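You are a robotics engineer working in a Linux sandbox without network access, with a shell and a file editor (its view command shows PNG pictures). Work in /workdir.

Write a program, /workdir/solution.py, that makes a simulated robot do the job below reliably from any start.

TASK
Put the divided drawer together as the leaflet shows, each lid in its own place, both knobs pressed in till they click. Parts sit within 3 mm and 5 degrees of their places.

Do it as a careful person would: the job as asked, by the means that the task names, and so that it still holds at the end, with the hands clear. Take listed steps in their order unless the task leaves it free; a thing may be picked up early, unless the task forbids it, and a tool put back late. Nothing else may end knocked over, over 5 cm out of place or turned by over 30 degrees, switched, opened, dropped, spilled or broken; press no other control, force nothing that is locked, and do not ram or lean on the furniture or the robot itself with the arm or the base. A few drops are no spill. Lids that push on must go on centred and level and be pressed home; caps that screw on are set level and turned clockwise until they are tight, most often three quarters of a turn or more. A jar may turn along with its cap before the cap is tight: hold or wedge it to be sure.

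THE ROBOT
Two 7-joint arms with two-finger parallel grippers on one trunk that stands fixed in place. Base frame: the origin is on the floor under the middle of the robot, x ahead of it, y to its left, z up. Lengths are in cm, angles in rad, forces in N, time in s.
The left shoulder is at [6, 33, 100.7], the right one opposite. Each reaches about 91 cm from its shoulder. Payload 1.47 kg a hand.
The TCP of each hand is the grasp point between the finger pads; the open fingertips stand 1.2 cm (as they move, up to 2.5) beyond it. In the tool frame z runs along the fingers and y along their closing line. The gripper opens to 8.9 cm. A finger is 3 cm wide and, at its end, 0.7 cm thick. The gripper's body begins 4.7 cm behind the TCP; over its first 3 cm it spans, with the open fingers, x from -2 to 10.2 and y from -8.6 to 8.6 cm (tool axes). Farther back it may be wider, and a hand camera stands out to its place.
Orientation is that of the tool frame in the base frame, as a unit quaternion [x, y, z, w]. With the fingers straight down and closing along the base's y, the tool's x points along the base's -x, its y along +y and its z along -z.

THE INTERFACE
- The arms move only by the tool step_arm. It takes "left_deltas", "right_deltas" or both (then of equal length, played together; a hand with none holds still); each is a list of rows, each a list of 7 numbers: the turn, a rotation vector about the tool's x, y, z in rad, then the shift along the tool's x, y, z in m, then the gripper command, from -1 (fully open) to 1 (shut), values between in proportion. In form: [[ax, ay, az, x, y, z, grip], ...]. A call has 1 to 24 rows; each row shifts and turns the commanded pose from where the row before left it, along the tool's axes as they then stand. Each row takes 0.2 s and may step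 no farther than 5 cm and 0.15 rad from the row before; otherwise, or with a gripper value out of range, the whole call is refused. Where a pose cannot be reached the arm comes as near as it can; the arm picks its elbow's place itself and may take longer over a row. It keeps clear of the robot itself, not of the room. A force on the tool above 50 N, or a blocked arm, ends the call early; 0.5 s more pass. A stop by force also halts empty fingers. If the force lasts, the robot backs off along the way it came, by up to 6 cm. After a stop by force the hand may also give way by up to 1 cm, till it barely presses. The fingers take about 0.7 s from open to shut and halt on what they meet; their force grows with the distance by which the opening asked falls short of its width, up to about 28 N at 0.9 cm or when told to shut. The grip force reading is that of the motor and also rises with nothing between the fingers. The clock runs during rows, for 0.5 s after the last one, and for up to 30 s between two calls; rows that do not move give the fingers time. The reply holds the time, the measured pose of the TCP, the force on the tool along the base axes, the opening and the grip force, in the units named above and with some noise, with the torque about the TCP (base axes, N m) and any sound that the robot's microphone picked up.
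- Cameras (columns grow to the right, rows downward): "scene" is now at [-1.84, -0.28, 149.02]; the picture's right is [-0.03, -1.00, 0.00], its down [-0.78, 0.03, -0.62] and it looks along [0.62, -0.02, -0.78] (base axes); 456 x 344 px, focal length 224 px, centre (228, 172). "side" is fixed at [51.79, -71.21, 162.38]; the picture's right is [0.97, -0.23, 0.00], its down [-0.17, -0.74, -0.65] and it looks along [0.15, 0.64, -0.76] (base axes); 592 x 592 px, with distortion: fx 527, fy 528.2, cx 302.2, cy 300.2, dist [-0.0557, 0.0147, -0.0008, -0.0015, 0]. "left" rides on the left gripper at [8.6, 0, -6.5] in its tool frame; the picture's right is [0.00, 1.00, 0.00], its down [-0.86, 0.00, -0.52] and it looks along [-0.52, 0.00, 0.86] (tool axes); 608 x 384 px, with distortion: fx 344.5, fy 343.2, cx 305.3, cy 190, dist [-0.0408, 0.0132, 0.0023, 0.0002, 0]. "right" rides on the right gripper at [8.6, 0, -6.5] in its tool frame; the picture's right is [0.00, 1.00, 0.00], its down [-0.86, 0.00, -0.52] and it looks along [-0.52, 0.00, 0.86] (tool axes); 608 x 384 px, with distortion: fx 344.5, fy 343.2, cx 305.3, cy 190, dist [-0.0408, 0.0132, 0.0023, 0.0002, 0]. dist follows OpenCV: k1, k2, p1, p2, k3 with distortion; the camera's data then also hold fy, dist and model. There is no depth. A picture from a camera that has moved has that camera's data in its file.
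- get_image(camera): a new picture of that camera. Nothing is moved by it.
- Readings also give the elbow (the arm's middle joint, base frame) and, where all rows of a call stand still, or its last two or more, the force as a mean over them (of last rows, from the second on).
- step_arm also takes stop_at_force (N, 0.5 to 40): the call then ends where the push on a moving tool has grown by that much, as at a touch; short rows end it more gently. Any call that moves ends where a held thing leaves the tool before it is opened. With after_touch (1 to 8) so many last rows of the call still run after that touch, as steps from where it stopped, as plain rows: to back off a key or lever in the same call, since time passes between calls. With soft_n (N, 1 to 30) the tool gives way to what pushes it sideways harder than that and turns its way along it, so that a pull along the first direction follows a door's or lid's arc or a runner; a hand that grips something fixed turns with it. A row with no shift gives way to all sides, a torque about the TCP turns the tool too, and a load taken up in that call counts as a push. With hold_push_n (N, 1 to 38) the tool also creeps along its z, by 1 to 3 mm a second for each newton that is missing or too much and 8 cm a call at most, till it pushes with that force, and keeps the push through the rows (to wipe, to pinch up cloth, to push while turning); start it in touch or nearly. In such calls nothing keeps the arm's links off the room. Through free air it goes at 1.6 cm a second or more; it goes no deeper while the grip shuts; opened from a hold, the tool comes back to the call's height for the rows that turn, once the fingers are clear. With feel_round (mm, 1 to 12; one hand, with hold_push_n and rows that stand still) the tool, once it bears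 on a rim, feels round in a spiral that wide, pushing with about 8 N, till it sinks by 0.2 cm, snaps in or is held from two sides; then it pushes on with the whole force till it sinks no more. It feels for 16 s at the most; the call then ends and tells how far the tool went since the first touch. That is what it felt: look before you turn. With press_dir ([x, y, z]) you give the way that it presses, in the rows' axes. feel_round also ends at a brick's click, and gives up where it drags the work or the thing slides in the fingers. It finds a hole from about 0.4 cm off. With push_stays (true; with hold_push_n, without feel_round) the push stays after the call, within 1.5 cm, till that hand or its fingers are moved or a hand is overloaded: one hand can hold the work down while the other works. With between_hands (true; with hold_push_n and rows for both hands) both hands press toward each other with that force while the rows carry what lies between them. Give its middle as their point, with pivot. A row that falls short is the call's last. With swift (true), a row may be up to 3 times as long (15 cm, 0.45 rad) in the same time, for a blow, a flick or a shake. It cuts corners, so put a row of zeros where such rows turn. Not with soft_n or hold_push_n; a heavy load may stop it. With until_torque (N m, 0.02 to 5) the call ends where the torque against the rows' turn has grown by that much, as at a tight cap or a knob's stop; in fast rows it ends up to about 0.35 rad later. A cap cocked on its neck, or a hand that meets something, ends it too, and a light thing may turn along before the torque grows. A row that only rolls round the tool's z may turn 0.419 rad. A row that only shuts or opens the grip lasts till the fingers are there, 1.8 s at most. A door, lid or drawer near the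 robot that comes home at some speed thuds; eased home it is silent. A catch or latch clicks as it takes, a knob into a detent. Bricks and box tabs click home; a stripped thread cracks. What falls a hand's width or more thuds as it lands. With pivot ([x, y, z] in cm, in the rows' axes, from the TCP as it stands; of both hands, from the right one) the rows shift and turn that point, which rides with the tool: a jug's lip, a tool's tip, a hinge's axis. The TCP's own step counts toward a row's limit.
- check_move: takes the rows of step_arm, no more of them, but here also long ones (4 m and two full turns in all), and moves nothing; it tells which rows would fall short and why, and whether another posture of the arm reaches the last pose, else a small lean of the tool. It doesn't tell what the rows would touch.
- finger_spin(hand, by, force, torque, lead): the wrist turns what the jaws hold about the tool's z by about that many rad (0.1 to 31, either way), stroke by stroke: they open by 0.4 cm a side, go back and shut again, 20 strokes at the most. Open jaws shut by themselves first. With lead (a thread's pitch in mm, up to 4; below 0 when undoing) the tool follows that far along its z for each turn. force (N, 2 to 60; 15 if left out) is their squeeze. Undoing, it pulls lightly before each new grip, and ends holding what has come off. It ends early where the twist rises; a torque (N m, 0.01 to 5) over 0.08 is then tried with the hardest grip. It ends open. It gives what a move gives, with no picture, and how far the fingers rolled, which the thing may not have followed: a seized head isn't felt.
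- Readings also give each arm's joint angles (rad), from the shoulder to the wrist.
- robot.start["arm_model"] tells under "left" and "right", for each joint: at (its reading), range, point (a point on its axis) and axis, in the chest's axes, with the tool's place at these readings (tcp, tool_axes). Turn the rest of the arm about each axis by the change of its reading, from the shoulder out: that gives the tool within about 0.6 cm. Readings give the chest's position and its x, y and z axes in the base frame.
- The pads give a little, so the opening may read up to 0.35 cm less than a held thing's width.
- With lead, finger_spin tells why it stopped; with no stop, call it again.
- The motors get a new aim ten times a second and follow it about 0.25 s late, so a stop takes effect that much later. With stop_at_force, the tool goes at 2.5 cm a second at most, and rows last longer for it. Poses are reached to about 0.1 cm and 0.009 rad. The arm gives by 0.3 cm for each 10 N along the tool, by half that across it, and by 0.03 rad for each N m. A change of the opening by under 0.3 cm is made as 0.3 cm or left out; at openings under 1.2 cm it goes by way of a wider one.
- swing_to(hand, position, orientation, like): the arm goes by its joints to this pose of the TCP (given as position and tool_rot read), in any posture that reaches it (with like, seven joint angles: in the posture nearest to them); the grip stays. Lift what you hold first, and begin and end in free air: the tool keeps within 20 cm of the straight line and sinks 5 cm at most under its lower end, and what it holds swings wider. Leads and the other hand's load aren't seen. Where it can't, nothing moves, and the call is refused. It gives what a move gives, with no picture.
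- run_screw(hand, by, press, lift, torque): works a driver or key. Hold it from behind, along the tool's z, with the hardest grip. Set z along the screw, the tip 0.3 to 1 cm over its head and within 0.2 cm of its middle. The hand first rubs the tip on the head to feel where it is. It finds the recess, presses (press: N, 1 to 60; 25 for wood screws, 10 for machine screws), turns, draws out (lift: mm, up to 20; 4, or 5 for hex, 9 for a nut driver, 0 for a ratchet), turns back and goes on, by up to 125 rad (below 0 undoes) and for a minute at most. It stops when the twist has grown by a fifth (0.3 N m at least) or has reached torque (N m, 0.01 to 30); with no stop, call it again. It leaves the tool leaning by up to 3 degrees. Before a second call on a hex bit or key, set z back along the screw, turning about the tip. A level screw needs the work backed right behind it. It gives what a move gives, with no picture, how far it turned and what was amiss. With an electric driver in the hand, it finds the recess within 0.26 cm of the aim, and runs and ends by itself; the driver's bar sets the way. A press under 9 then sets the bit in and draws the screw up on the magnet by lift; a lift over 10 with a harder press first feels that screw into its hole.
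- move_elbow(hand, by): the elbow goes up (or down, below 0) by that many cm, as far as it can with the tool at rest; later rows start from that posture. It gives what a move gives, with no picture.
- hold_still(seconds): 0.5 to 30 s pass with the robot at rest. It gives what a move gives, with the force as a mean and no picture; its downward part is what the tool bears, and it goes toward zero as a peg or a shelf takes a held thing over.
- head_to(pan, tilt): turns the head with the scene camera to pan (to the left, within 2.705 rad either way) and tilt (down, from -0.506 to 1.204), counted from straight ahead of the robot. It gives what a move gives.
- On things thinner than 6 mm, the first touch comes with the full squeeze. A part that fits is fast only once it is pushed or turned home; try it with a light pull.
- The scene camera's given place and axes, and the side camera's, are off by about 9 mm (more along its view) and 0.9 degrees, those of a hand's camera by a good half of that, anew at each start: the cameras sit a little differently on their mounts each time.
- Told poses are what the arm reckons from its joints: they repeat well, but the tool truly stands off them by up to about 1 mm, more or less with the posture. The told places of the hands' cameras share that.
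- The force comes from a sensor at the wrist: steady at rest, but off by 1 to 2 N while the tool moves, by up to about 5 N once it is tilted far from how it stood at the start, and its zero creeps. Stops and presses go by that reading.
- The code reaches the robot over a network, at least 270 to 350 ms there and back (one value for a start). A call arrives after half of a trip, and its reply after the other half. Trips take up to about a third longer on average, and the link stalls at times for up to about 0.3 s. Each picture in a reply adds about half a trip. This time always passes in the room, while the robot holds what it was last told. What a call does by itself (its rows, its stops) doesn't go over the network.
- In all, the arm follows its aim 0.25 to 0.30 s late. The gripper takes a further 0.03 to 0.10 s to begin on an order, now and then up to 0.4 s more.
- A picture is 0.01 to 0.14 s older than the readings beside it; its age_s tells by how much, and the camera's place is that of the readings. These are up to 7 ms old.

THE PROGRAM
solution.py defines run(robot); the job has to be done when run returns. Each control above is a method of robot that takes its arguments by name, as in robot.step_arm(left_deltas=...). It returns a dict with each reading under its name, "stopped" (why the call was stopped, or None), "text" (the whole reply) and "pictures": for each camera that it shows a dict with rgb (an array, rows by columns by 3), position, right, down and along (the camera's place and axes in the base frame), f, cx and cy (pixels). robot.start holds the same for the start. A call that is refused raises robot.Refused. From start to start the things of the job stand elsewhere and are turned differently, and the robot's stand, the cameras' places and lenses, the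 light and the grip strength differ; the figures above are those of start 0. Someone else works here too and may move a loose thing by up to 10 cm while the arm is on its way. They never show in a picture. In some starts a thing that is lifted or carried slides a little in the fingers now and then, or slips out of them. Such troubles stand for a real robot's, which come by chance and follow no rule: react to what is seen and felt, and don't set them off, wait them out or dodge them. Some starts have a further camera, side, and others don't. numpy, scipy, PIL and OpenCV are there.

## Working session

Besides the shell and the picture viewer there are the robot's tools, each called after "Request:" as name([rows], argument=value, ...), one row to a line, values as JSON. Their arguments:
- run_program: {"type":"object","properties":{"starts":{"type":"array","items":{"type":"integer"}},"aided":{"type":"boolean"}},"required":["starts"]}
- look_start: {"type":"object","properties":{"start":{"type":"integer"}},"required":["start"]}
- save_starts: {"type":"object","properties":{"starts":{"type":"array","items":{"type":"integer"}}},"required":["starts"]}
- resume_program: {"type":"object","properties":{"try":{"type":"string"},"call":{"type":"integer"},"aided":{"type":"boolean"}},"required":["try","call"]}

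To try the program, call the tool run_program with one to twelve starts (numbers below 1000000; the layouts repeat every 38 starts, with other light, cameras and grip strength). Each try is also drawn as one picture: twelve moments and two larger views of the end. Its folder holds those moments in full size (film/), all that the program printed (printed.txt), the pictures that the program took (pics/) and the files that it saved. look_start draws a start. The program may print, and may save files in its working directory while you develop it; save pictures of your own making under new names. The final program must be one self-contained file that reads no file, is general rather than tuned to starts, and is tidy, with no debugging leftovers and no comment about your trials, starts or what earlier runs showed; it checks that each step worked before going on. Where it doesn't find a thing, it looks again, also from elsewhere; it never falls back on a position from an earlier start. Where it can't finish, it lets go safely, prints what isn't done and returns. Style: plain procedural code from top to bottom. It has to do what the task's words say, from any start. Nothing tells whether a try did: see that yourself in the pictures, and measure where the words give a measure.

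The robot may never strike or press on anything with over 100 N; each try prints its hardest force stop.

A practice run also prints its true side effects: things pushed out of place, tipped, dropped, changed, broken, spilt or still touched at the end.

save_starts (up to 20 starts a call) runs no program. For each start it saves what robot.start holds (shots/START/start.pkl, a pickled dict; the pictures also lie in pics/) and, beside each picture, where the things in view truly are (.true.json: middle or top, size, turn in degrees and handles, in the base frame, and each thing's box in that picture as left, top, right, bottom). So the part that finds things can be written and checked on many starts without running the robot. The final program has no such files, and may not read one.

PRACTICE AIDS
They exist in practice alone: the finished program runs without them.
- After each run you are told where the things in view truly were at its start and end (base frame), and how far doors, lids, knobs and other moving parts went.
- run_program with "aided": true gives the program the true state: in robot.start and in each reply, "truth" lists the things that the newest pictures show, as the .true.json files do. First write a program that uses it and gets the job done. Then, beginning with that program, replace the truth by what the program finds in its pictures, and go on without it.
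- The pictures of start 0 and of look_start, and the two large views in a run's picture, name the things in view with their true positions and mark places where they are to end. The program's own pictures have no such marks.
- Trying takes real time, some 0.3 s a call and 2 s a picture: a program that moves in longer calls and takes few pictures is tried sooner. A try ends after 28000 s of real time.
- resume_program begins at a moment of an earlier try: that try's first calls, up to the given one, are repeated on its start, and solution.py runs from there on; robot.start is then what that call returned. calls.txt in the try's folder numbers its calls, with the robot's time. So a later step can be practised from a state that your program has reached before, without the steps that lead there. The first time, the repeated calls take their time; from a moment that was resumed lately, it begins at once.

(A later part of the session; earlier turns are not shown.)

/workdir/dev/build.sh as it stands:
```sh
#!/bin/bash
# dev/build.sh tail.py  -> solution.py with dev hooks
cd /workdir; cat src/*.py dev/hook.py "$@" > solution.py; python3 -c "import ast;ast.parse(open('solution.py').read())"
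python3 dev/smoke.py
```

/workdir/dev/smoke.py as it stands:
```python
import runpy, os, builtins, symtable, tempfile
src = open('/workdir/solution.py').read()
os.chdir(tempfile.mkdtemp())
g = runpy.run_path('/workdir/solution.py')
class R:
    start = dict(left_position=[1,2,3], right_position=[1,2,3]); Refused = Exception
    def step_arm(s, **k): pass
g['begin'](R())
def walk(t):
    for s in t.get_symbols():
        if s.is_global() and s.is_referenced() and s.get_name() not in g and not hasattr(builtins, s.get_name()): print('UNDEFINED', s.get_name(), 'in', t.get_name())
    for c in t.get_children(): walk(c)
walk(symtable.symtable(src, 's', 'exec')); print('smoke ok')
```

View /workdir/v/a.png

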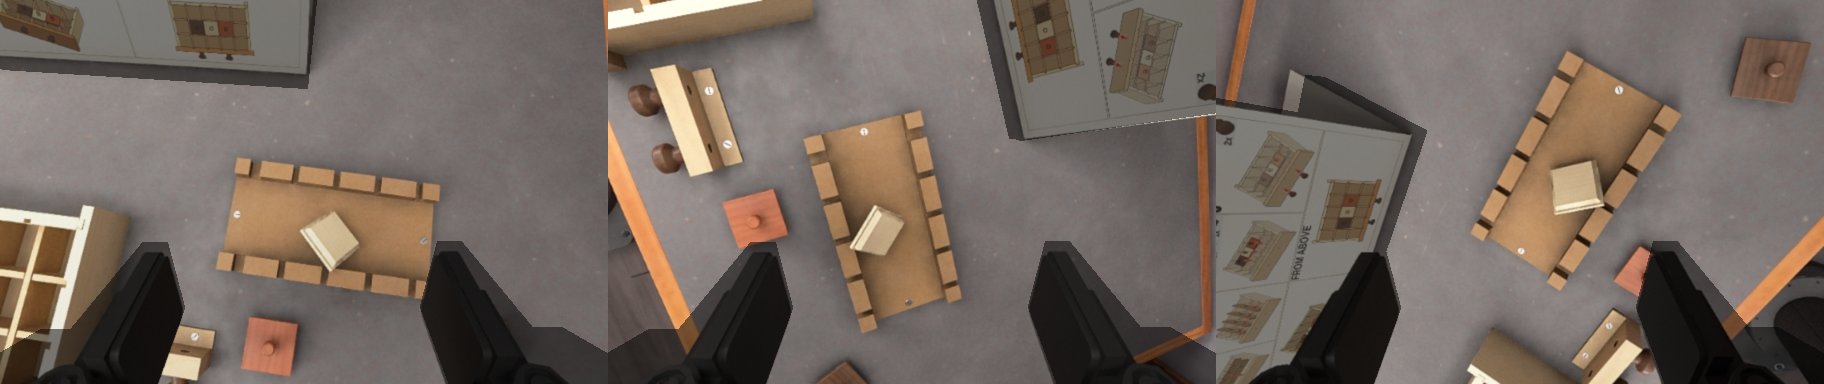

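```bash
cd /workdir; for n in 467 469 470 471 473 474 476 477 478; do echo == $n; grep -E "DROPP|SETBACK|STAND|DRAW|SHOVED" runs/047_start$n/log.txt | cut -c1-110 | sed 's/the right arm was stopped: //; s/the left arm was stopped: //' | grep -v "SETBACK the held thing left" | sed -E 's/ +/ /g'; done
```

```text
== 467
[231] DROPPED front [62.041 42.17 76.965 0. 0.135 -0.229]
[232] SETBACK the front does not come free
[413] DROPPED short divider 1 [61.513 0.693 84.767 0.229 0.108 0.688]
[424] STAND UP short divider 1 right 4.0 [ -6.107 -1.844 2. -87.752 23.513 -23.513]
[541] DROPPED short divider 2 [59.349 1.45 84.715 0. 0.219 0.917]
[553] STAND UP short divider 2 left 4.0 [ 6.55 -1.389 2. -90. -0. -0. ]
[733] SETBACK stopped in row 10 (right hand): the held thing left the tool; the com
[744] STAND UP short divider 4 right 4.0 [ -1.638 -1.389 2. -90. -0. -0. ]
[870] DROPPED maple lid [ 50.885 -21.518 82.696 0.164 -0.175 74.788]
== 469
[69] DROPPED cherry lid [59.184 9.848 83.95 0.091 0.106 5.109]
[163] DROPPED left side [67.154 28.495 77.04 0. -0.1 -0.344]
[164] SETBACK the left side does not come free
[243] DROPPED back [ 67.173 41.981 82.21 -0.19 -0.539 179.884]
[323] SETBACK stopped in row 4 (left hand): the held thing left the tool; the comman
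[333] DRAW OUT front drag left [-0.017 3. 0. ] [ 68.285 41.387 80.375 180. 0. -0. ]
[347] STAND UP front left 7.0 [-3.094 0.247 3.5 90. 0. 0. ]
== 470
[135] DROPPED back [ 62.041 40.806 84.785 -0.269 0.353 173.811]
[147] DRAW OUT back shove left [-5.7 -0.008 0. ] [ 77.568 44.701 81.723 178.46 -0. 23.495]
[160] STAND UP back left 6.0 [ 12.942 2.359 3. -29.582 -110.402 110.402]
[172] SETBACK stopped in row 9 (left hand): the held thing left the tool; the comman
[182] DRAW OUT back drag left [-3. 0.025 0. ] [ 59.699 41.474 79.753 180. 0. -0. ]
[196] STAND UP back left 6.0 [ 11.9 0.833 3. 0. 127.279 -127.279]
== 471
[67] DROPPED walnut lid [47.052 -5.955 84.038 -0.002 0.097 72.909]
[112] DROPPED cherry lid [ 51.913 -33.519 84.085 0.045 0.083 0.205]
[370] DROPPED long divider 2 [ 62.142 29.356 84.86 -0.159 0.204 -25.294]
[382] STAND UP long divider 2 left 0.6 [ 0. 0. 3.467 180. 0. 0. ]
[532] DROPPED short divider 2 [61.307 -5.223 84.674 -0.229 -0.387 0.458]
[748] DROPPED short divider 4 [ 64.862 -26.485 84.815 0.458 0.43 0.917]
== 473
[98] DROPPED left side [47.763 32.531 84.796 -0.19 -0.046 -1.106]
[109] STAND UP left side left 7.0 [ 3.82 -1.627 3.5 -90. -0. -0. ]
[192] DROPPED right side [47.297 7.696 84.897 -0.366 -0.162 -1.251]
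[204] STAND UP right side right 7.0 [ 3.82 1.447 3.5 90. 0. 0. ]
[337] SETBACK stopped in row 4 (left hand): the held thing left the tool; the comman
[627] DROPPED short divider 3 [ 59.928 -19.943 84.747 0.115 0.218 -0.229]
[812] DROPPED walnut lid [47.23 -1.191 82.501 -0.46 0.291 85.363]
[869] DROPPED cherry lid [ 40.134 -11.876 82.578 0.575 -0.03 -5.644]
== 474
[127] SETBACK stopped in row 8 (right hand): the held thing left the tool; the comm
[181] DROPPED back [ 62.039 35.756 84.824 -0.054 0.331 173.462]
[192] DRAW OUT back drag left [-5. -0.018 0. ] [ 61.894 39.787 84.717 180. -0. 0. ]
[206] DRAW OUT back shove left [-5.7 0.011 0. ] [ 76.674 38.588 80.667 178.46 0. 23.495]
[220] STAND UP back left 1.1 [ 11.9 -0. 5.489 0. 180. 0. ]
== 476
[65] DROPPED cherry lid [ 46.409 -17.799 83.969 0.281 -0.033 14.563]
[81] STAND UP cherry lid right 1.3 [ -0. 0. 3.844 127.279 127.279 0. ]
[185] DROPPED back [ 46.892 41.959 84.82 0.188 0.539 179.655]
[319] SETBACK stopped in row 6 (left hand): the held thing left the tool; the comman
[557] DROPPED short divider 3 [47.588 -7.399 84.928 0.571 0.077 0.574]
[568] STAND UP short divider 3 right 4.0 [ -3.275 -2.239 2. -90. -0. -0. ]
[580] SETBACK stopped in row 15 (right hand): the held thing left the tool; the com
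[596] STAND UP short divider 3 right 4.0 [ -1.638 -1.389 2. -0. -127.279 -127.279]
== 477
[103] DROPPED left side [52.563 24.202 84.779 0.115 -0.078 2.308]
[115] STAND UP left side left 7.0 [ 3.82 -1.447 3.5 -90. -0. -0. ]
[211] DROPPED right side [ 64.946 -16.504 82.223 0.459 -0.062 0.344]
[408] DROPPED long divider 2 [ 62.067 32.548 84.724 -0.15 -0.313 -38.428]
[419] STAND UP long divider 2 left 4.0 [ 0. -1.389 2. -90. -0. -0. ]
[517] DROPPED short divider 1 [58.784 10.48 84.637 0.001 -0.012 0.802]
[528] STAND UP short divider 1 left 4.0 [ 3.275 -1.389 2. -90. -0. -0. ]
[645] DROPPED short divider 2 [ 65.038 -25.551 82.191 0.344 -0.006 0.23 ]
[878] SETBACK the walnut lid is not where it was
[908] DROPPED walnut lid [ 62.241 -43.679 82.583 0.075 0.46 34.988]
[964] DROPPED cherry lid [ 47.268 -22.992 82.608 0.003 0.316 36.642]
== 478
[151] DROPPED left side [58.033 30.017 84.695 0.228 -0.369 -1.146]
[162] STAND UP left side left 1.1 [ 0.7 0. 6.489 180. 0. 0. ]
[224] DROPPED right side [ 57.144 -10.141 84.73 -0.115 -0.282 -0.917]
[235] STAND UP right side right 1.1 [ 0.7 0. 6.489 180. 0. 0. ]
[453] DROPPED long divider 2 [ 63.98 29.73 84.797 -0.002 -0.123 -58.31 ]
[464] STAND UP long divider 2 left 0.6 [ -1.469 0. 3.467 180. 0. 0. ]
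[545] DROPPED short divider 1 [67.534 1.655 84.741 -0.051 -0.362 -0.923]
[556] STAND UP short divider 1 left 4.0 [ -7.744 -1.844 2. -87.752 23.513 -23.513]
[674] DROPPED short divider 2 [63.269 7.879 84.858 0.118 -0.004 -1.604]
[685] STAND UP short divider 2 left 4.0 [ 6.55 -1.389 2. -90. -0. -0. ]
[821] DROPPED short divider 3 [ 70.031 -30.034 77.047 0.114 -0.021 -0.573]
[822] SETBACK the short divider 3 does not come free
```

```bash
cd /workdir; cat dev/t9.py | head -40; time python3 dev/t9.py 0 12 20 16 2>&1 | tail -12; dev/build.sh dev/r8.py; cp -r src /tmp/src_048; python3 -c "import ast;ast.parse(open('solution.py').read())"
```

```text
# offline: does every step have a plan in every layout?
exec(open('/workdir/dev/t7.py').read().split("if __name__")[0])
for s in map(int,sys.argv[1:]) if sys.argv[1:] else range(38):
    setup(s); site=drawer_site(); out=[]; t0=time.time()
    for name, y in zip(KNOBS, (2.6, -2.6)): add(name, shift(-1.94, y, 2.74) @ turn(y=-6), job.things["holder"])
    take=lambda *a:None; travel=lambda *a,**k:None; touch=lambda *a,**k:True; set_down=lambda *a:None; find_again=lambda *a:None; park=lambda *a:None
    def note(*a):
        if a[0]=='aside':
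            t=job.things[a[1]]; t['T']=from_twist(np.r_[a[3][:3],np.radians(a[3][3:])]); t['parent']=None
            if 'lid' not in a[1] or 'home' in job.things['bottom']: out.append(f"ASIDE{a[1][:3]}:{a[2][0]}({a[3][0]-site[0,3]+38.5:.0f},{a[3][1]-site[1,3]+10.8:.0f},{a[3][5]:.0f})c{a[4]:.1f}")
        if a[0]=='PUT': out.append(f"{a[1][:1]}{a[1].split()[-1][:1]}:{a[2][0]}{a[3]:.0f}")
    for lid in lids():
        if gap(lid["model"], lid["T"], [work_area()]) < 0.3: set_aside(lid)
    B=job.things['bottom']; B['T']=site; B['home']=np.eye(4)
    def do(names,homes,hosts):
        try:
            t=fetch([job.things[n] for n in names if not is_placed(job.things[n])],homes,hosts); t['astray']=False; t['T'],t['parent']=t['home'],B
        except Setback as e: out.append('FAIL '+str(e))
    while open_steps() and not any("FAIL" in o for o in out): do(*open_steps()[0])
    B['T']=shift(x=5.5)@B['T']@turn(z=2); face = MIDDLE - INNER_DEPTH / 2 - FRONT_WALL
    for _ in KNOBS: do(KNOBS, [shift(face - KNOB_COLLAR, y, HOLE_HEIGHT) for y in (PITCH, -PITCH)], ["front"])
    print(s,f'{time.time()-t0:.0f}s',' '.join(out),flush=True)
0 3s ls:l0 rs:r1 bb:l1 ff:l1 l1:l1 l2:l1 s1:r4 s2:r3 s3:r1 s4:r0 ml:r2 wl:r4 cl:r8 lk:r1 rk:r1
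12 3s ls:l0 rs:r0 bb:l1 ff:l0 l1:l0 l2:l0 s1:l0 s2:r0 s3:r0 s4:r0 ml:r0 wl:r0 cl:r0 lk:r1 rk:r2
20 4s ls:l0 rs:r0 bb:l1 ff:l0 l1:l0 l2:l0 s1:l0 s2:r0 s3:r0 s4:r0 ml:r0 wl:r0 cl:r0 lk:r1 rk:r2
16 9s ls:l0 rs:r2 bb:l1 ff:l1 l1:l1 l2:l1 ASIDEsho:l(37,36,90)c6.1 s1:l1 ASIDEsho:r(42,-15,90)c1.6 s2:l2 s3:r4 s4:r3 ml:r5 wl:r6 cl:l2 lk:l1 rk:l1
UNDEFINED k in top
smoke ok
real	0m20.218s
user	0m20.225s
sys	0m0.112s
```

Request:
run_program(starts=[494,497,499,502,506,510,513,524,526,527,528,530])

```text
start 494: the program ran to its end; ended at 3263 s after 1468 calls; force stops 0; side effects: none; picture: runs/048_start494/film.png
truly, at the start (base frame, cm): drawer bottom middle [73.4, 10.9, 74.5], turned 27.0 degrees; left drawer side middle [72.7, 28.5, 78.1], turned -90.0 degrees; right drawer side middle [75.7, -16.5, 78.1], turned -90.0 degrees; drawer back middle [72.0, 42.0, 77.6], turned 0.0 degrees; oak drawer front middle [72.0, 47.0, 78.1], turned 0.0 degrees; long divider middle [72.0, 37.5, 76.6], turned 0.0 degrees; long divider middle [72.0, 33.0, 76.6], turned 0.0 degrees; short divider middle [75.0, -21.0, 76.6], turned 0.0 degrees; short divider middle [75.0, -25.5, 76.6], turned 0.0 degrees; short divider middle [75.0, -30.0, 76.6], turned 0.0 degrees; short divider middle [75.0, -34.5, 76.6], turned 0.0 degrees; walnut lid middle [58.2, -42.0, 75.3], turned 77.0 degrees; maple lid middle [61.2, -33.3, 75.3], turned 172.0 degrees; cherry lid middle [88.2, -10.6, 75.3], turned 14.0 degrees; walnut knob middle [58.1, -7.9, 76.9], turned -90.0 degrees; walnut knob middle [58.1, -13.1, 76.9], turned -90.0 degrees
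truly, at the end (base frame, cm): drawer bottom middle [63.3, 10.3, 74.5], turned 90.0 degrees; left drawer side middle [63.2, 23.5, 77.5], turned -90.0 degrees; right drawer side middle [63.4, -3.1, 77.5], turned -90.0 degrees; drawer back middle [70.6, 10.2, 78.0], turned -90.0 degrees; oak drawer front middle [54.1, 10.2, 77.5], turned -90.0 degrees; long divider middle [65.2, 10.2, 77.0], turned -90.0 degrees; long divider middle [60.0, 10.2, 77.0], turned 90.0 degrees; short divider middle [62.5, 18.0, 77.0], turned 0.0 degrees; short divider middle [62.6, 12.8, 77.0], turned 0.0 degrees; short divider middle [62.6, 7.6, 77.0], turned 0.0 degrees; short divider middle [62.6, 2.4, 77.0], turned 0.0 degrees; walnut lid middle [62.6, 15.5, 79.6], turned 90.0 degrees; maple lid middle [62.6, 10.2, 79.6], turned -180.0 degrees; cherry lid middle [57.5, 0.1, 80.7], turned 5.0 degrees; walnut knob middle [58.1, -7.9, 76.9], turned -90.0 degrees; walnut knob middle [58.1, -13.1, 76.9], turned -90.0 degrees
Not finished: the cherry lid was not found. Not in place: cherry lid, left knob, right knob

start 497: the program ran to its end; ended at 2622 s after 1211 calls; force stops 0; side effects: none; picture: runs/048_start497/film.png
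truly, at the start (base frame, cm): drawer bottom middle [73.5, 14.7, 74.5], turned -92.0 degrees; left drawer side middle [67.7, 38.5, 78.1], turned -90.0 degrees; right drawer side middle [70.7, -6.5, 78.1], turned -90.0 degrees; drawer back middle [67.0, 52.0, 77.6], turned 0.0 degrees; oak drawer front middle [67.0, 57.0, 78.1], turned 0.0 degrees; long divider middle [67.0, 47.5, 76.6], turned 0.0 degrees; long divider middle [67.0, 43.0, 76.6], turned 0.0 degrees; short divider middle [70.0, -11.0, 76.6], turned 0.0 degrees; short divider middle [70.0, -15.5, 76.6], turned 0.0 degrees; short divider middle [70.0, -20.0, 76.6], turned 0.0 degrees; short divider middle [70.0, -24.5, 76.6], turned 0.0 degrees; walnut lid middle [57.9, -33.8, 75.3], turned -39.0 degrees; maple lid middle [71.9, -32.5, 75.3], turned 29.0 degrees; cherry lid middle [55.8, 20.5, 75.3], turned -113.0 degrees; walnut knob middle [53.1, 2.1, 76.9], turned -90.0 degrees; walnut knob middle [53.1, -3.1, 76.9], turned -90.0 degrees
truly, at the end (base frame, cm): drawer bottom middle [69.5, 20.4, 74.5], turned -89.0 degrees; left drawer side middle [69.5, 33.7, 77.5], turned -89.0 degrees; right drawer side middle [70.0, 7.2, 77.5], turned -89.0 degrees; drawer back middle [77.1, 20.6, 78.0], turned -89.0 degrees; oak drawer front middle [60.5, 20.3, 77.5], turned -89.0 degrees; long divider middle [66.5, 20.4, 77.0], turned 91.0 degrees; long divider middle [71.7, 20.5, 77.0], turned -89.0 degrees; short divider middle [68.9, 28.3, 77.0], turned -179.0 degrees; short divider middle [69.0, 23.1, 77.0], turned 1.0 degrees; short divider middle [69.1, 17.9, 77.0], turned 1.0 degrees; short divider middle [69.2, 12.7, 77.0], turned 1.0 degrees; walnut lid middle [69.0, 25.6, 79.6], turned 1.0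 degrees; maple lid middle [69.1, 20.5, 79.6], turned 1.0 degrees; cherry lid middle [69.2, 15.3, 79.6], turned -89.0 degrees; walnut knob middle [58.8, 25.5, 77.8], turned -89.0 degrees; walnut knob middle [58.9, 15.1, 77.8], turned -89.0 degrees
The drawer is put together.

start 499: the program ran to its end; ended at 1991 s after 938 calls; force stops 0; side effects: none; picture: runs/048_start499/film.png
truly, at the start (base frame, cm): drawer bottom middle [71.1, 12.6, 74.5], turned 141.0 degrees; left drawer side middle [72.7, 33.5, 78.1], turned -90.0 degrees; right drawer side middle [75.7, -11.5, 78.1], turned -90.0 degrees; drawer back middle [72.0, 47.0, 77.6], turned 0.0 degrees; oak drawer front middle [72.0, 52.0, 78.1], turned 0.0 degrees; long divider middle [72.0, 42.5, 76.6], turned 0.0 degrees; long divider middle [72.0, 38.0, 76.6], turned 0.0 degrees; short divider middle [75.0, -16.0, 76.6], turned 0.0 degrees; short divider middle [75.0, -20.5, 76.6], turned 0.0 degrees; short divider middle [75.0, -25.0, 76.6], turned 0.0 degrees; short divider middle [75.0, -29.5, 76.6], turned 0.0 degrees; walnut lid middle [57.3, -24.6, 75.3], turned -66.0 degrees; maple lid middle [58.6, -36.1, 75.3], turned 59.0 degrees; cherry lid middle [59.5, -15.1, 75.3], turned 149.0 degrees; walnut knob middle [58.1, -2.9, 76.9], turned -90.0 degrees; walnut knob middle [58.1, -8.1, 76.9], turned -90.0 degrees
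truly, at the end (base frame, cm): drawer bottom middle [74.3, 15.2, 74.5], turned 90.0 degrees; left drawer side middle [74.7, 28.5, 77.5], turned -91.0 degrees; right drawer side middle [74.6, 2.0, 77.5], turned -91.0 degrees; drawer back middle [82.0, 15.2, 78.0], turned -90.0 degrees; oak drawer front middle [65.4, 15.3, 77.5], turned -90.0 degrees; long divider middle [76.5, 15.2, 77.0], turned -90.0 degrees; long divider middle [71.3, 15.2, 77.0], turned -90.0 degrees; short divider middle [74.0, 23.1, 77.0], turned 180.0 degrees; short divider middle [73.9, 17.9, 77.0], turned 0.0 degrees; short divider middle [73.9, 12.7, 77.0], turned 0.0 degrees; short divider middle [73.9, 7.4, 77.0], turned -1.0 degrees; walnut lid middle [74.0, 20.4, 79.6], turned -1.0 degrees; maple lid middle [73.9, 15.3, 79.6], turned 90.0 degrees; cherry lid middle [73.9, 10.0, 79.6], turned 180.0 degrees; walnut knob middle [63.7, 20.6, 77.8], turned -90.0 degrees; walnut knob middle [63.7, 10.2, 77.8], turned -90.0 degrees
The drawer is put together.

start 502: the program ran to its end; ended at 2356 s after 1064 calls; force stops 0; side effects: none; picture: runs/048_start502/film.png
truly, at the start (base frame, cm): drawer bottom middle [65.0, 8.1, 74.5], turned -179.0 degrees; left drawer side middle [67.7, 18.5, 78.1], turned -90.0 degrees; right drawer side middle [70.7, -26.5, 78.1], turned -90.0 degrees; drawer back middle [67.0, 32.0, 77.6], turned 0.0 degrees; oak drawer front middle [67.0, 37.0, 78.1], turned 0.0 degrees; long divider middle [67.0, 27.5, 76.6], turned 0.0 degrees; long divider middle [67.0, 23.0, 76.6], turned 0.0 degrees; short divider middle [70.0, -31.0, 76.6], turned 0.0 degrees; short divider middle [70.0, -35.5, 76.6], turned 0.0 degrees; short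 divider middle [70.0, -40.0, 76.6], turned 0.0 degrees; short divider middle [70.0, -44.5, 76.6], turned 0.0 degrees; walnut lid middle [63.8, -6.1, 75.3], turned 38.0 degrees; maple lid middle [64.5, -54.8, 75.3], turned 81.0 degrees; cherry lid middle [55.2, -43.1, 75.3], turned 115.0 degrees; walnut knob middle [53.1, -17.9, 76.9], turned -90.0 degrees; walnut knob middle [53.1, -23.1, 76.9], turned -90.0 degrees
truly, at the end (base frame, cm): drawer bottom middle [69.0, 1.3, 74.5], turned 90.0 degrees; left drawer side middle [69.3, 14.6, 77.5], turned -90.0 degrees; right drawer side middle [69.4, -11.9, 77.5], turned -90.0 degrees; drawer back middle [76.7, 1.4, 78.0], turned -90.0 degrees; oak drawer front middle [60.0, 1.3, 77.5], turned -90.0 degrees; long divider middle [71.2, 1.4, 77.0], turned -90.0 degrees; long divider middle [66.0, 1.4, 77.0], turned -90.0 degrees; short divider middle [68.6, 9.2, 77.0], turned 0.0 degrees; short divider middle [68.6, 4.0, 77.0], turned 0.0 degrees; short divider middle [68.6, -1.2, 77.0], turned 0.0 degrees; short divider middle [68.6, -6.4, 77.0], turned 0.0 degrees; walnut lid middle [68.6, 6.6, 79.6], turned 0.0 degrees; maple lid middle [68.6, 1.3, 79.6], turned 90.0 degrees; cherry lid middle [68.7, -3.9, 79.6], turned 90.0 degrees; walnut knob middle [58.4, -3.9, 77.8], turned -90.0 degrees; walnut knob middle [58.4, 6.5, 77.8], turned -90.0 degrees
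The drawer is put together.

start 506: the program ran to its end; ended at 2278 s after 1068 calls; force stops 0; side effects: none; picture: runs/048_start506/film.png
truly, at the start (base frame, cm): drawer bottom middle [54.3, 15.6, 74.5], turned 6.0 degrees; left drawer side middle [47.7, 28.5, 78.1], turned -90.0 degrees; right drawer side middle [50.7, -16.5, 78.1], turned -90.0 degrees; drawer back middle [47.0, 42.0, 77.6], turned 0.0 degrees; oak drawer front middle [47.0, 47.0, 78.1], turned 0.0 degrees; long divider middle [47.0, 37.5, 76.6], turned 0.0 degrees; long divider middle [47.0, 33.0, 76.6], turned 0.0 degrees; short divider middle [50.0, -21.0, 76.6], turned 0.0 degrees; short divider middle [50.0, -25.5, 76.6], turned 0.0 degrees; short divider middle [50.0, -30.0, 76.6], turned 0.0 degrees; short divider middle [50.0, -34.5, 76.6], turned 0.0 degrees; walnut lid middle [35.5, -25.6, 75.3], turned 115.0 degrees; maple lid middle [35.7, -39.1, 75.3], turned 173.0 degrees; cherry lid middle [45.9, -47.2, 75.3], turned 149.0 degrees; walnut knob middle [33.1, -7.9, 76.9], turned -90.0 degrees; walnut knob middle [33.1, -13.1, 76.9], turned -90.0 degrees
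truly, at the end (base frame, cm): drawer bottom middle [49.2, 10.6, 74.5], turned -91.0 degrees; left drawer side middle [49.8, 23.9, 77.5], turned -91.0 degrees; right drawer side middle [49.2, -2.6, 77.5], turned -91.0 degrees; drawer back middle [56.9, 10.5, 78.0], turned -91.0 degrees; oak drawer front middle [40.3, 10.9, 77.5], turned -91.0 degrees; long divider middle [51.4, 10.6, 77.0], turned -91.0 degrees; long divider middle [46.2, 10.7, 77.0], turned -91.0 degrees; short divider middle [49.0, 18.5, 77.0], turned 179.0 degrees; short divider middle [48.9, 13.3, 77.0], turned 179.0 degrees; short divider middle [48.8, 8.1, 77.0], turned -1.0 degrees; short divider middle [48.7, 2.9, 77.0], turned 179.0 degrees; walnut lid middle [48.9, 15.8, 79.6], turned 179.0 degrees; maple lid middle [48.9, 10.7, 79.6], turned -91.0 degrees; cherry lid middle [48.7, 5.5, 79.6], turned -91.0 degrees; walnut knob middle [38.5, 5.7, 77.8], turned -91.0 degrees; walnut knob middle [38.7, 16.1, 77.8], turned -91.0 degrees
The drawer is put together.

start 510: the program ran to its end; ended at 2829 s after 1294 calls; force stops 0; side effects: none; picture: runs/048_start510/film.png
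truly, at the start (base frame, cm): drawer bottom middle [74.9, 14.1, 74.5], turned -103.0 degrees; left drawer side middle [72.7, 38.5, 78.1], turned -90.0 degrees; right drawer side middle [75.7, -6.5, 78.1], turned -90.0 degrees; drawer back middle [72.0, 52.0, 77.6], turned 0.0 degrees; oak drawer front middle [72.0, 57.0, 78.1], turned 0.0 degrees; long divider middle [72.0, 47.5, 76.6], turned 0.0 degrees; long divider middle [72.0, 43.0, 76.6], turned 0.0 degrees; short divider middle [75.0, -11.0, 76.6], turned 0.0 degrees; short divider middle [75.0, -15.5, 76.6], turned 0.0 degrees; short divider middle [75.0, -20.0, 76.6], turned 0.0 degrees; short divider middle [75.0, -24.5, 76.6], turned 0.0 degrees; walnut lid middle [64.7, -33.4, 75.3], turned 112.0 degrees; maple lid middle [78.6, -37.5, 75.3], turned 55.0 degrees; cherry lid middle [59.3, 28.0, 75.3], turned -178.0 degrees; walnut knob middle [58.1, 2.1, 76.9], turned -90.0 degrees; walnut knob middle [58.1, -3.1, 76.9], turned -90.0 degrees
truly, at the end (base frame, cm): drawer bottom middle [74.6, 20.2, 74.5], turned -88.0 degrees; left drawer side middle [74.5, 33.4, 77.5], turned -88.0 degrees; right drawer side middle [75.3, 6.9, 77.5], turned -88.0 degrees; drawer back middle [82.3, 20.4, 78.0], turned -88.0 degrees; oak drawer front middle [65.7, 19.9, 77.5], turned -88.0 degrees; long divider middle [76.8, 20.2, 77.0], turned -88.0 degrees; long divider middle [71.6, 20.1, 77.0], turned 92.0 degrees; short divider middle [74.0, 28.0, 77.0], turned 2.0 degrees; short divider middle [74.1, 22.8, 77.0], turned -178.0 degrees; short divider middle [74.3, 17.6, 77.0], turned 2.0 degrees; short divider middle [74.5, 12.4, 77.0], turned 2.0 degrees; walnut lid middle [74.1, 25.3, 79.6], turned -178.0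 degrees; maple lid middle [74.2, 20.2, 79.6], turned 91.0 degrees; cherry lid middle [74.4, 14.9, 79.6], turned -178.0 degrees; walnut knob middle [63.9, 25.1, 77.8], turned -88.0 degrees; walnut knob middle [64.2, 14.7, 77.8], turned -88.0 degrees
The drawer is put together.

start 513: the program ran to its end; ended at 2435 s after 1101 calls; force stops 0; side effects: none; picture: runs/048_start513/film.png
truly, at the start (base frame, cm): drawer bottom middle [75.2, 1.8, 74.5], turned -172.0 degrees; left drawer side middle [72.7, 23.5, 78.1], turned -90.0 degrees; right drawer side middle [75.7, -21.5, 78.1], turned -90.0 degrees; drawer back middle [72.0, 37.0, 77.6], turned 0.0 degrees; oak drawer front middle [72.0, 42.0, 78.1], turned 0.0 degrees; long divider middle [72.0, 32.5, 76.6], turned 0.0 degrees; long divider middle [72.0, 28.0, 76.6], turned 0.0 degrees; short divider middle [75.0, -26.0, 76.6], turned 0.0 degrees; short divider middle [75.0, -30.5, 76.6], turned 0.0 degrees; short divider middle [75.0, -35.0, 76.6], turned 0.0 degrees; short divider middle [75.0, -39.5, 76.6], turned 0.0 degrees; walnut lid middle [69.8, -12.8, 75.3], turned -107.0 degrees; maple lid middle [58.5, -27.1, 75.3], turned -8.0 degrees; cherry lid middle [71.4, -51.4, 75.3], turned -112.0 degrees; walnut knob middle [58.1, -12.9, 76.9], turned -90.0 degrees; walnut knob middle [58.1, -18.1, 76.9], turned -90.0 degrees
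truly, at the end (base frame, cm): drawer bottom middle [74.1, 5.2, 74.5], turned 89.0 degrees; left drawer side middle [74.6, 18.5, 77.5], turned -91.0 degrees; right drawer side middle [74.2, -8.1, 77.5], turned -91.0 degrees; drawer back middle [81.8, 5.1, 78.0], turned -91.0 degrees; oak drawer front middle [65.2, 5.3, 77.5], turned -91.0 degrees; long divider middle [76.3, 5.1, 77.0], turned -91.0 degrees; long divider middle [71.1, 5.2, 77.0], turned -91.0 degrees; short divider middle [73.8, 13.0, 77.0], turned -1.0 degrees; short divider middle [73.8, 7.8, 77.0], turned -1.0 degrees; short divider middle [73.7, 2.6, 77.0], turned -1.0 degrees; short divider middle [73.6, -2.6, 77.0], turned -1.0 degrees; walnut lid middle [73.8, 10.4, 79.6], turned 179.0 degrees; maple lid middle [73.7, 5.2, 79.6], turned 179.0 degrees; cherry lid middle [73.7, 0.0, 79.6], turned -91.0 degrees; walnut knob middle [63.5, 0.2, 77.8], turned -91.0 degrees; walnut knob middle [63.6, 10.6, 77.8], turned -91.0 degrees
The drawer is put together.

start 524: the program ran to its end; ended at 807 s after 295 calls; force stops 0; side effects: none; picture: runs/048_start524/film.png
truly, at the start (base frame, cm): drawer bottom middle [60.6, 2.1, 74.5], turned -174.0 degrees; left drawer side middle [67.7, 18.5, 78.1], turned -90.0 degrees; right drawer side middle [70.7, -26.5, 78.1], turned -90.0 degrees; drawer back middle [67.0, 32.0, 77.6], turned 0.0 degrees; oak drawer front middle [67.0, 37.0, 78.1], turned 0.0 degrees; long divider middle [67.0, 27.5, 76.6], turned 0.0 degrees; long divider middle [67.0, 23.0, 76.6], turned 0.0 degrees; short divider middle [70.0, -31.0, 76.6], turned 0.0 degrees; short divider middle [70.0, -35.5, 76.6], turned 0.0 degrees; short divider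 middle [70.0, -40.0, 76.6], turned 0.0 degrees; short divider middle [70.0, -44.5, 76.6], turned 0.0 degrees; walnut lid middle [56.7, -34.8, 75.3], turned -61.0 degrees; maple lid middle [65.3, -18.1, 75.3], turned 164.0 degrees; cherry lid middle [75.1, -19.3, 75.3], turned 21.0 degrees; walnut knob middle [53.1, -17.9, 76.9], turned -90.0 degrees; walnut knob middle [53.1, -23.1, 76.9], turned -90.0 degrees
truly, at the end (base frame, cm): drawer bottom middle [60.6, 2.1, 74.5], turned -174.0 degrees; left drawer side middle [66.0, 18.5, 78.1], turned -90.0 degrees; right drawer side middle [70.7, -26.5, 78.1], turned -90.0 degrees; drawer back middle [67.0, 32.0, 77.6], turned 0.0 degrees; oak drawer front middle [67.0, 37.0, 78.1], turned 0.0 degrees; long divider middle [67.0, 27.6, 76.6], turned 0.0 degrees; long divider middle [67.4, 23.0, 76.6], turned 0.0 degrees; short divider middle [70.0, -31.0, 76.6], turned 0.0 degrees; short divider middle [70.0, -35.5, 76.6], turned 0.0 degrees; short divider middle [70.0, -40.0, 76.6], turned 0.0 degrees; short divider middle [70.0, -44.5, 76.6], turned 0.0 degrees; walnut lid middle [56.7, -34.8, 75.3], turned -61.0 degrees; maple lid middle [67.8, 21.0, 77.0], turned -90.0 degrees; cherry lid middle [75.1, -19.3, 75.3], turned 21.0 degrees; walnut knob middle [53.1, -17.9, 76.9], turned -90.0 degrees; walnut knob middle [53.1, -23.1, 76.9], turned -90.0 degrees
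Not finished: the fingers found nothing to drag. Not in place: left side, right side, back, front, long divider 1, long divider 2, short divider 1, short divider 2, short divider 3, short divider 4, maple lid, walnut lid, cherry lid, left knob, right knob

start 526: the program ran to its end; ended at 2333 s after 1101 calls; force stops 0; side effects: none; picture: runs/048_start526/film.png
truly, at the start (base frame, cm): drawer bottom middle [68.2, 5.3, 74.5], turned 79.0 degrees; left drawer side middle [72.7, 23.5, 78.1], turned -90.0 degrees; right drawer side middle [75.7, -21.5, 78.1], turned -90.0 degrees; drawer back middle [72.0, 37.0, 77.6], turned 0.0 degrees; oak drawer front middle [72.0, 42.0, 78.1], turned 0.0 degrees; long divider middle [72.0, 32.5, 76.6], turned 0.0 degrees; long divider middle [72.0, 28.0, 76.6], turned 0.0 degrees; short divider middle [75.0, -26.0, 76.6], turned 0.0 degrees; short divider middle [75.0, -30.5, 76.6], turned 0.0 degrees; short divider middle [75.0, -35.0, 76.6], turned 0.0 degrees; short divider middle [75.0, -39.5, 76.6], turned 0.0 degrees; walnut lid middle [63.0, -47.7, 75.3], turned -83.0 degrees; maple lid middle [72.3, -14.3, 75.3], turned -21.0 degrees; cherry lid middle [59.0, -25.8, 75.3], turned 40.0 degrees; walnut knob middle [58.1, -12.9, 76.9], turned -90.0 degrees; walnut knob middle [58.1, -18.1, 76.9], turned -90.0 degrees
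truly, at the end (base frame, cm): drawer bottom middle [74.0, 5.5, 74.5], turned 92.0 degrees; left drawer side middle [73.9, 18.8, 77.5], turned -89.0 degrees; right drawer side middle [74.7, -7.7, 77.5], turned -89.0 degrees; drawer back middle [81.6, 5.7, 78.0], turned -88.0 degrees; oak drawer front middle [65.0, 5.3, 77.5], turned -88.0 degrees; long divider middle [76.2, 5.6, 77.0], turned -88.0 degrees; long divider middle [71.0, 5.4, 77.0], turned -88.0 degrees; short divider middle [73.4, 13.3, 77.0], turned -178.0 degrees; short divider middle [73.5, 8.1, 77.0], turned 2.0 degrees; short divider middle [73.6, 2.9, 77.0], turned 2.0 degrees; short divider middle [73.8, -2.3, 77.0], turned 2.0 degrees; walnut lid middle [73.4, 10.7, 79.6], turned -88.0 degrees; maple lid middle [73.6, 5.6, 79.6], turned 2.0 degrees; cherry lid middle [73.8, 0.3, 79.6], turned -88.0 degrees; walnut knob middle [63.5, 0.0, 77.8], turned -88.0 degrees; walnut knob middle [63.2, 10.4, 77.8], turned -88.0 degrees
The drawer is put together.

start 527: the program ran to its end; ended at 2195 s after 990 calls; force stops 0; side effects: none; picture: runs/048_start527/film.png
truly, at the start (base frame, cm): drawer bottom middle [74.4, 10.1, 74.5], turned 171.0 degrees; left drawer side middle [67.7, 38.5, 78.1], turned -90.0 degrees; right drawer side middle [70.7, -6.5, 78.1], turned -90.0 degrees; drawer back middle [67.0, 52.0, 77.6], turned 0.0 degrees; oak drawer front middle [67.0, 57.0, 78.1], turned 0.0 degrees; long divider middle [67.0, 47.5, 76.6], turned 0.0 degrees; long divider middle [67.0, 43.0, 76.6], turned 0.0 degrees; short divider middle [70.0, -11.0, 76.6], turned 0.0 degrees; short divider middle [70.0, -15.5, 76.6], turned 0.0 degrees; short divider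 middle [70.0, -20.0, 76.6], turned 0.0 degrees; short divider middle [70.0, -24.5, 76.6], turned 0.0 degrees; walnut lid middle [54.1, -18.4, 75.3], turned 134.0 degrees; maple lid middle [65.0, -37.1, 75.3], turned 13.0 degrees; cherry lid middle [54.7, 15.3, 75.3], turned 135.0 degrees; walnut knob middle [53.1, 2.1, 76.9], turned -90.0 degrees; walnut knob middle [53.1, -3.1, 76.9], turned -90.0 degrees
truly, at the end (base frame, cm): drawer bottom middle [69.1, 20.6, 74.5], turned 90.0 degrees; left drawer side middle [69.5, 33.9, 77.5], turned -90.0 degrees; right drawer side middle [69.4, 7.3, 77.5], turned -90.0 degrees; drawer back middle [76.8, 20.6, 78.0], turned -90.0 degrees; oak drawer front middle [60.2, 20.7, 77.5], turned -90.0 degrees; long divider middle [71.4, 20.6, 77.0], turned -90.0 degrees; long divider middle [66.2, 20.6, 77.0], turned -90.0 degrees; short divider middle [68.8, 28.4, 77.0], turned 0.0 degrees; short divider middle [68.7, 23.2, 77.0], turned 0.0 degrees; short divider middle [68.7, 18.0, 77.0], turned 0.0 degrees; short divider middle [68.7, 12.8, 77.0], turned 0.0 degrees; walnut lid middle [68.7, 25.8, 79.6], turned 180.0 degrees; maple lid middle [68.7, 20.6, 79.6], turned 89.0 degrees; cherry lid middle [68.7, 15.4, 79.6], turned -90.0 degrees; walnut knob middle [58.5, 25.9, 77.8], turned -90.0 degrees; walnut knob middle [58.5, 15.5, 77.8], turned -90.0 degrees
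The drawer is put together.

start 528: the program ran to its end; ended at 1617 s after 775 calls; force stops 0; side effects: none; picture: runs/048_start528/film.png
truly, at the start (base frame, cm): drawer bottom middle [60.6, 15.8, 74.5], turned -46.0 degrees; left drawer side middle [67.7, 38.5, 78.1], turned -90.0 degrees; right drawer side middle [70.7, -6.5, 78.1], turned -90.0 degrees; drawer back middle [67.0, 52.0, 77.6], turned 0.0 degrees; oak drawer front middle [67.0, 57.0, 78.1], turned 0.0 degrees; long divider middle [67.0, 47.5, 76.6], turned 0.0 degrees; long divider middle [67.0, 43.0, 76.6], turned 0.0 degrees; short divider middle [70.0, -11.0, 76.6], turned 0.0 degrees; short divider middle [70.0, -15.5, 76.6], turned 0.0 degrees; short divider middle [70.0, -20.0, 76.6], turned 0.0 degrees; short divider middle [70.0, -24.5, 76.6], turned 0.0 degrees; walnut lid middle [68.5, -36.5, 75.3], turned 89.0 degrees; maple lid middle [55.8, -24.7, 75.3], turned -96.0 degrees; cherry lid middle [53.3, -11.2, 75.3], turned -115.0 degrees; walnut knob middle [53.1, 2.1, 76.9], turned -90.0 degrees; walnut knob middle [53.1, -3.1, 76.9], turned -90.0 degrees
truly, at the end (base frame, cm): drawer bottom middle [69.3, 20.1, 74.5], turned -91.0 degrees; left drawer side middle [69.9, 33.4, 77.5], turned -91.0 degrees; right drawer side middle [69.4, 6.8, 77.5], turned -91.0 degrees; drawer back middle [77.0, 20.0, 78.0], turned -91.0 degrees; oak drawer front middle [60.4, 20.3, 77.5], turned -91.0 degrees; long divider middle [71.5, 20.1, 77.0], turned -91.0 degrees; long divider middle [66.3, 20.2, 77.0], turned -91.0 degrees; short divider middle [69.1, 28.0, 77.0], turned -1.0 degrees; short divider middle [69.0, 22.8, 77.0], turned -1.0 degrees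; short divider middle [68.9, 17.6, 77.0], turned -1.0 degrees; short divider middle [68.8, 12.3, 77.0], turned -1.0 degrees; walnut lid middle [69.0, 25.4, 79.6], turned 179.0 degrees; maple lid middle [68.9, 20.2, 79.6], turned -91.0 degrees; cherry lid middle [68.9, 15.0, 79.6], turned -91.0 degrees; walnut knob middle [58.8, 25.6, 77.8], turned -91.0 degrees; walnut knob middle [58.6, 15.2, 77.8], turned -91.0 degrees
The drawer is put together.

start 530: the program ran to its end; ended at 2311 s after 1056 calls; force stops 0; side effects: none; picture: runs/048_start530/film.png
truly, at the start (base frame, cm): drawer bottom middle [69.3, 8.1, 74.5], turned -58.0 degrees; left drawer side middle [72.7, 33.5, 78.1], turned -90.0 degrees; right drawer side middle [75.7, -11.5, 78.1], turned -90.0 degrees; drawer back middle [72.0, 47.0, 77.6], turned 0.0 degrees; oak drawer front middle [72.0, 52.0, 78.1], turned 0.0 degrees; long divider middle [72.0, 42.5, 76.6], turned 0.0 degrees; long divider middle [72.0, 38.0, 76.6], turned 0.0 degrees; short divider middle [75.0, -16.0, 76.6], turned 0.0 degrees; short divider middle [75.0, -20.5, 76.6], turned 0.0 degrees; short divider middle [75.0, -25.0, 76.6], turned 0.0 degrees; short divider middle [75.0, -29.5, 76.6], turned 0.0 degrees; walnut lid middle [59.6, -20.2, 75.3], turned -133.0 degrees; maple lid middle [84.2, -38.5, 75.3], turned 133.0 degrees; cherry lid middle [60.2, -32.3, 75.3], turned -169.0 degrees; walnut knob middle [58.1, -2.9, 76.9], turned -90.0 degrees; walnut knob middle [58.1, -8.1, 76.9], turned -90.0 degrees
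truly, at the end (base frame, cm): drawer bottom middle [74.3, 15.3, 74.5], turned -89.0 degrees; left drawer side middle [74.3, 28.6, 77.5], turned -89.0 degrees; right drawer side middle [74.8, 2.1, 77.5], turned -89.0 degrees; drawer back middle [81.9, 15.5, 78.0], turned -89.0 degrees; oak drawer front middle [65.3, 15.2, 77.5], turned -89.0 degrees; long divider middle [76.5, 15.4, 77.0], turned -89.0 degrees; long divider middle [71.3, 15.3, 77.0], turned -89.0 degrees; short divider middle [73.7, 23.2, 77.0], turned 1.0 degrees; short divider middle [73.8, 18.0, 77.0], turned -179.0 degrees; short divider middle [73.9, 12.8, 77.0], turned 1.0 degrees; short divider middle [74.0, 7.5, 77.0], turned 1.0 degrees; walnut lid middle [73.8, 20.5, 79.6], turned -89.0 degrees; maple lid middle [73.9, 15.4, 79.6], turned -179.0 degrees; cherry lid middle [74.0, 10.2, 79.6], turned -179.0 degrees; walnut knob middle [63.7, 10.0, 77.8], turned -89.0 degrees; walnut knob middle [63.6, 20.4, 77.8], turned -89.0 degrees
The drawer is put together.
```

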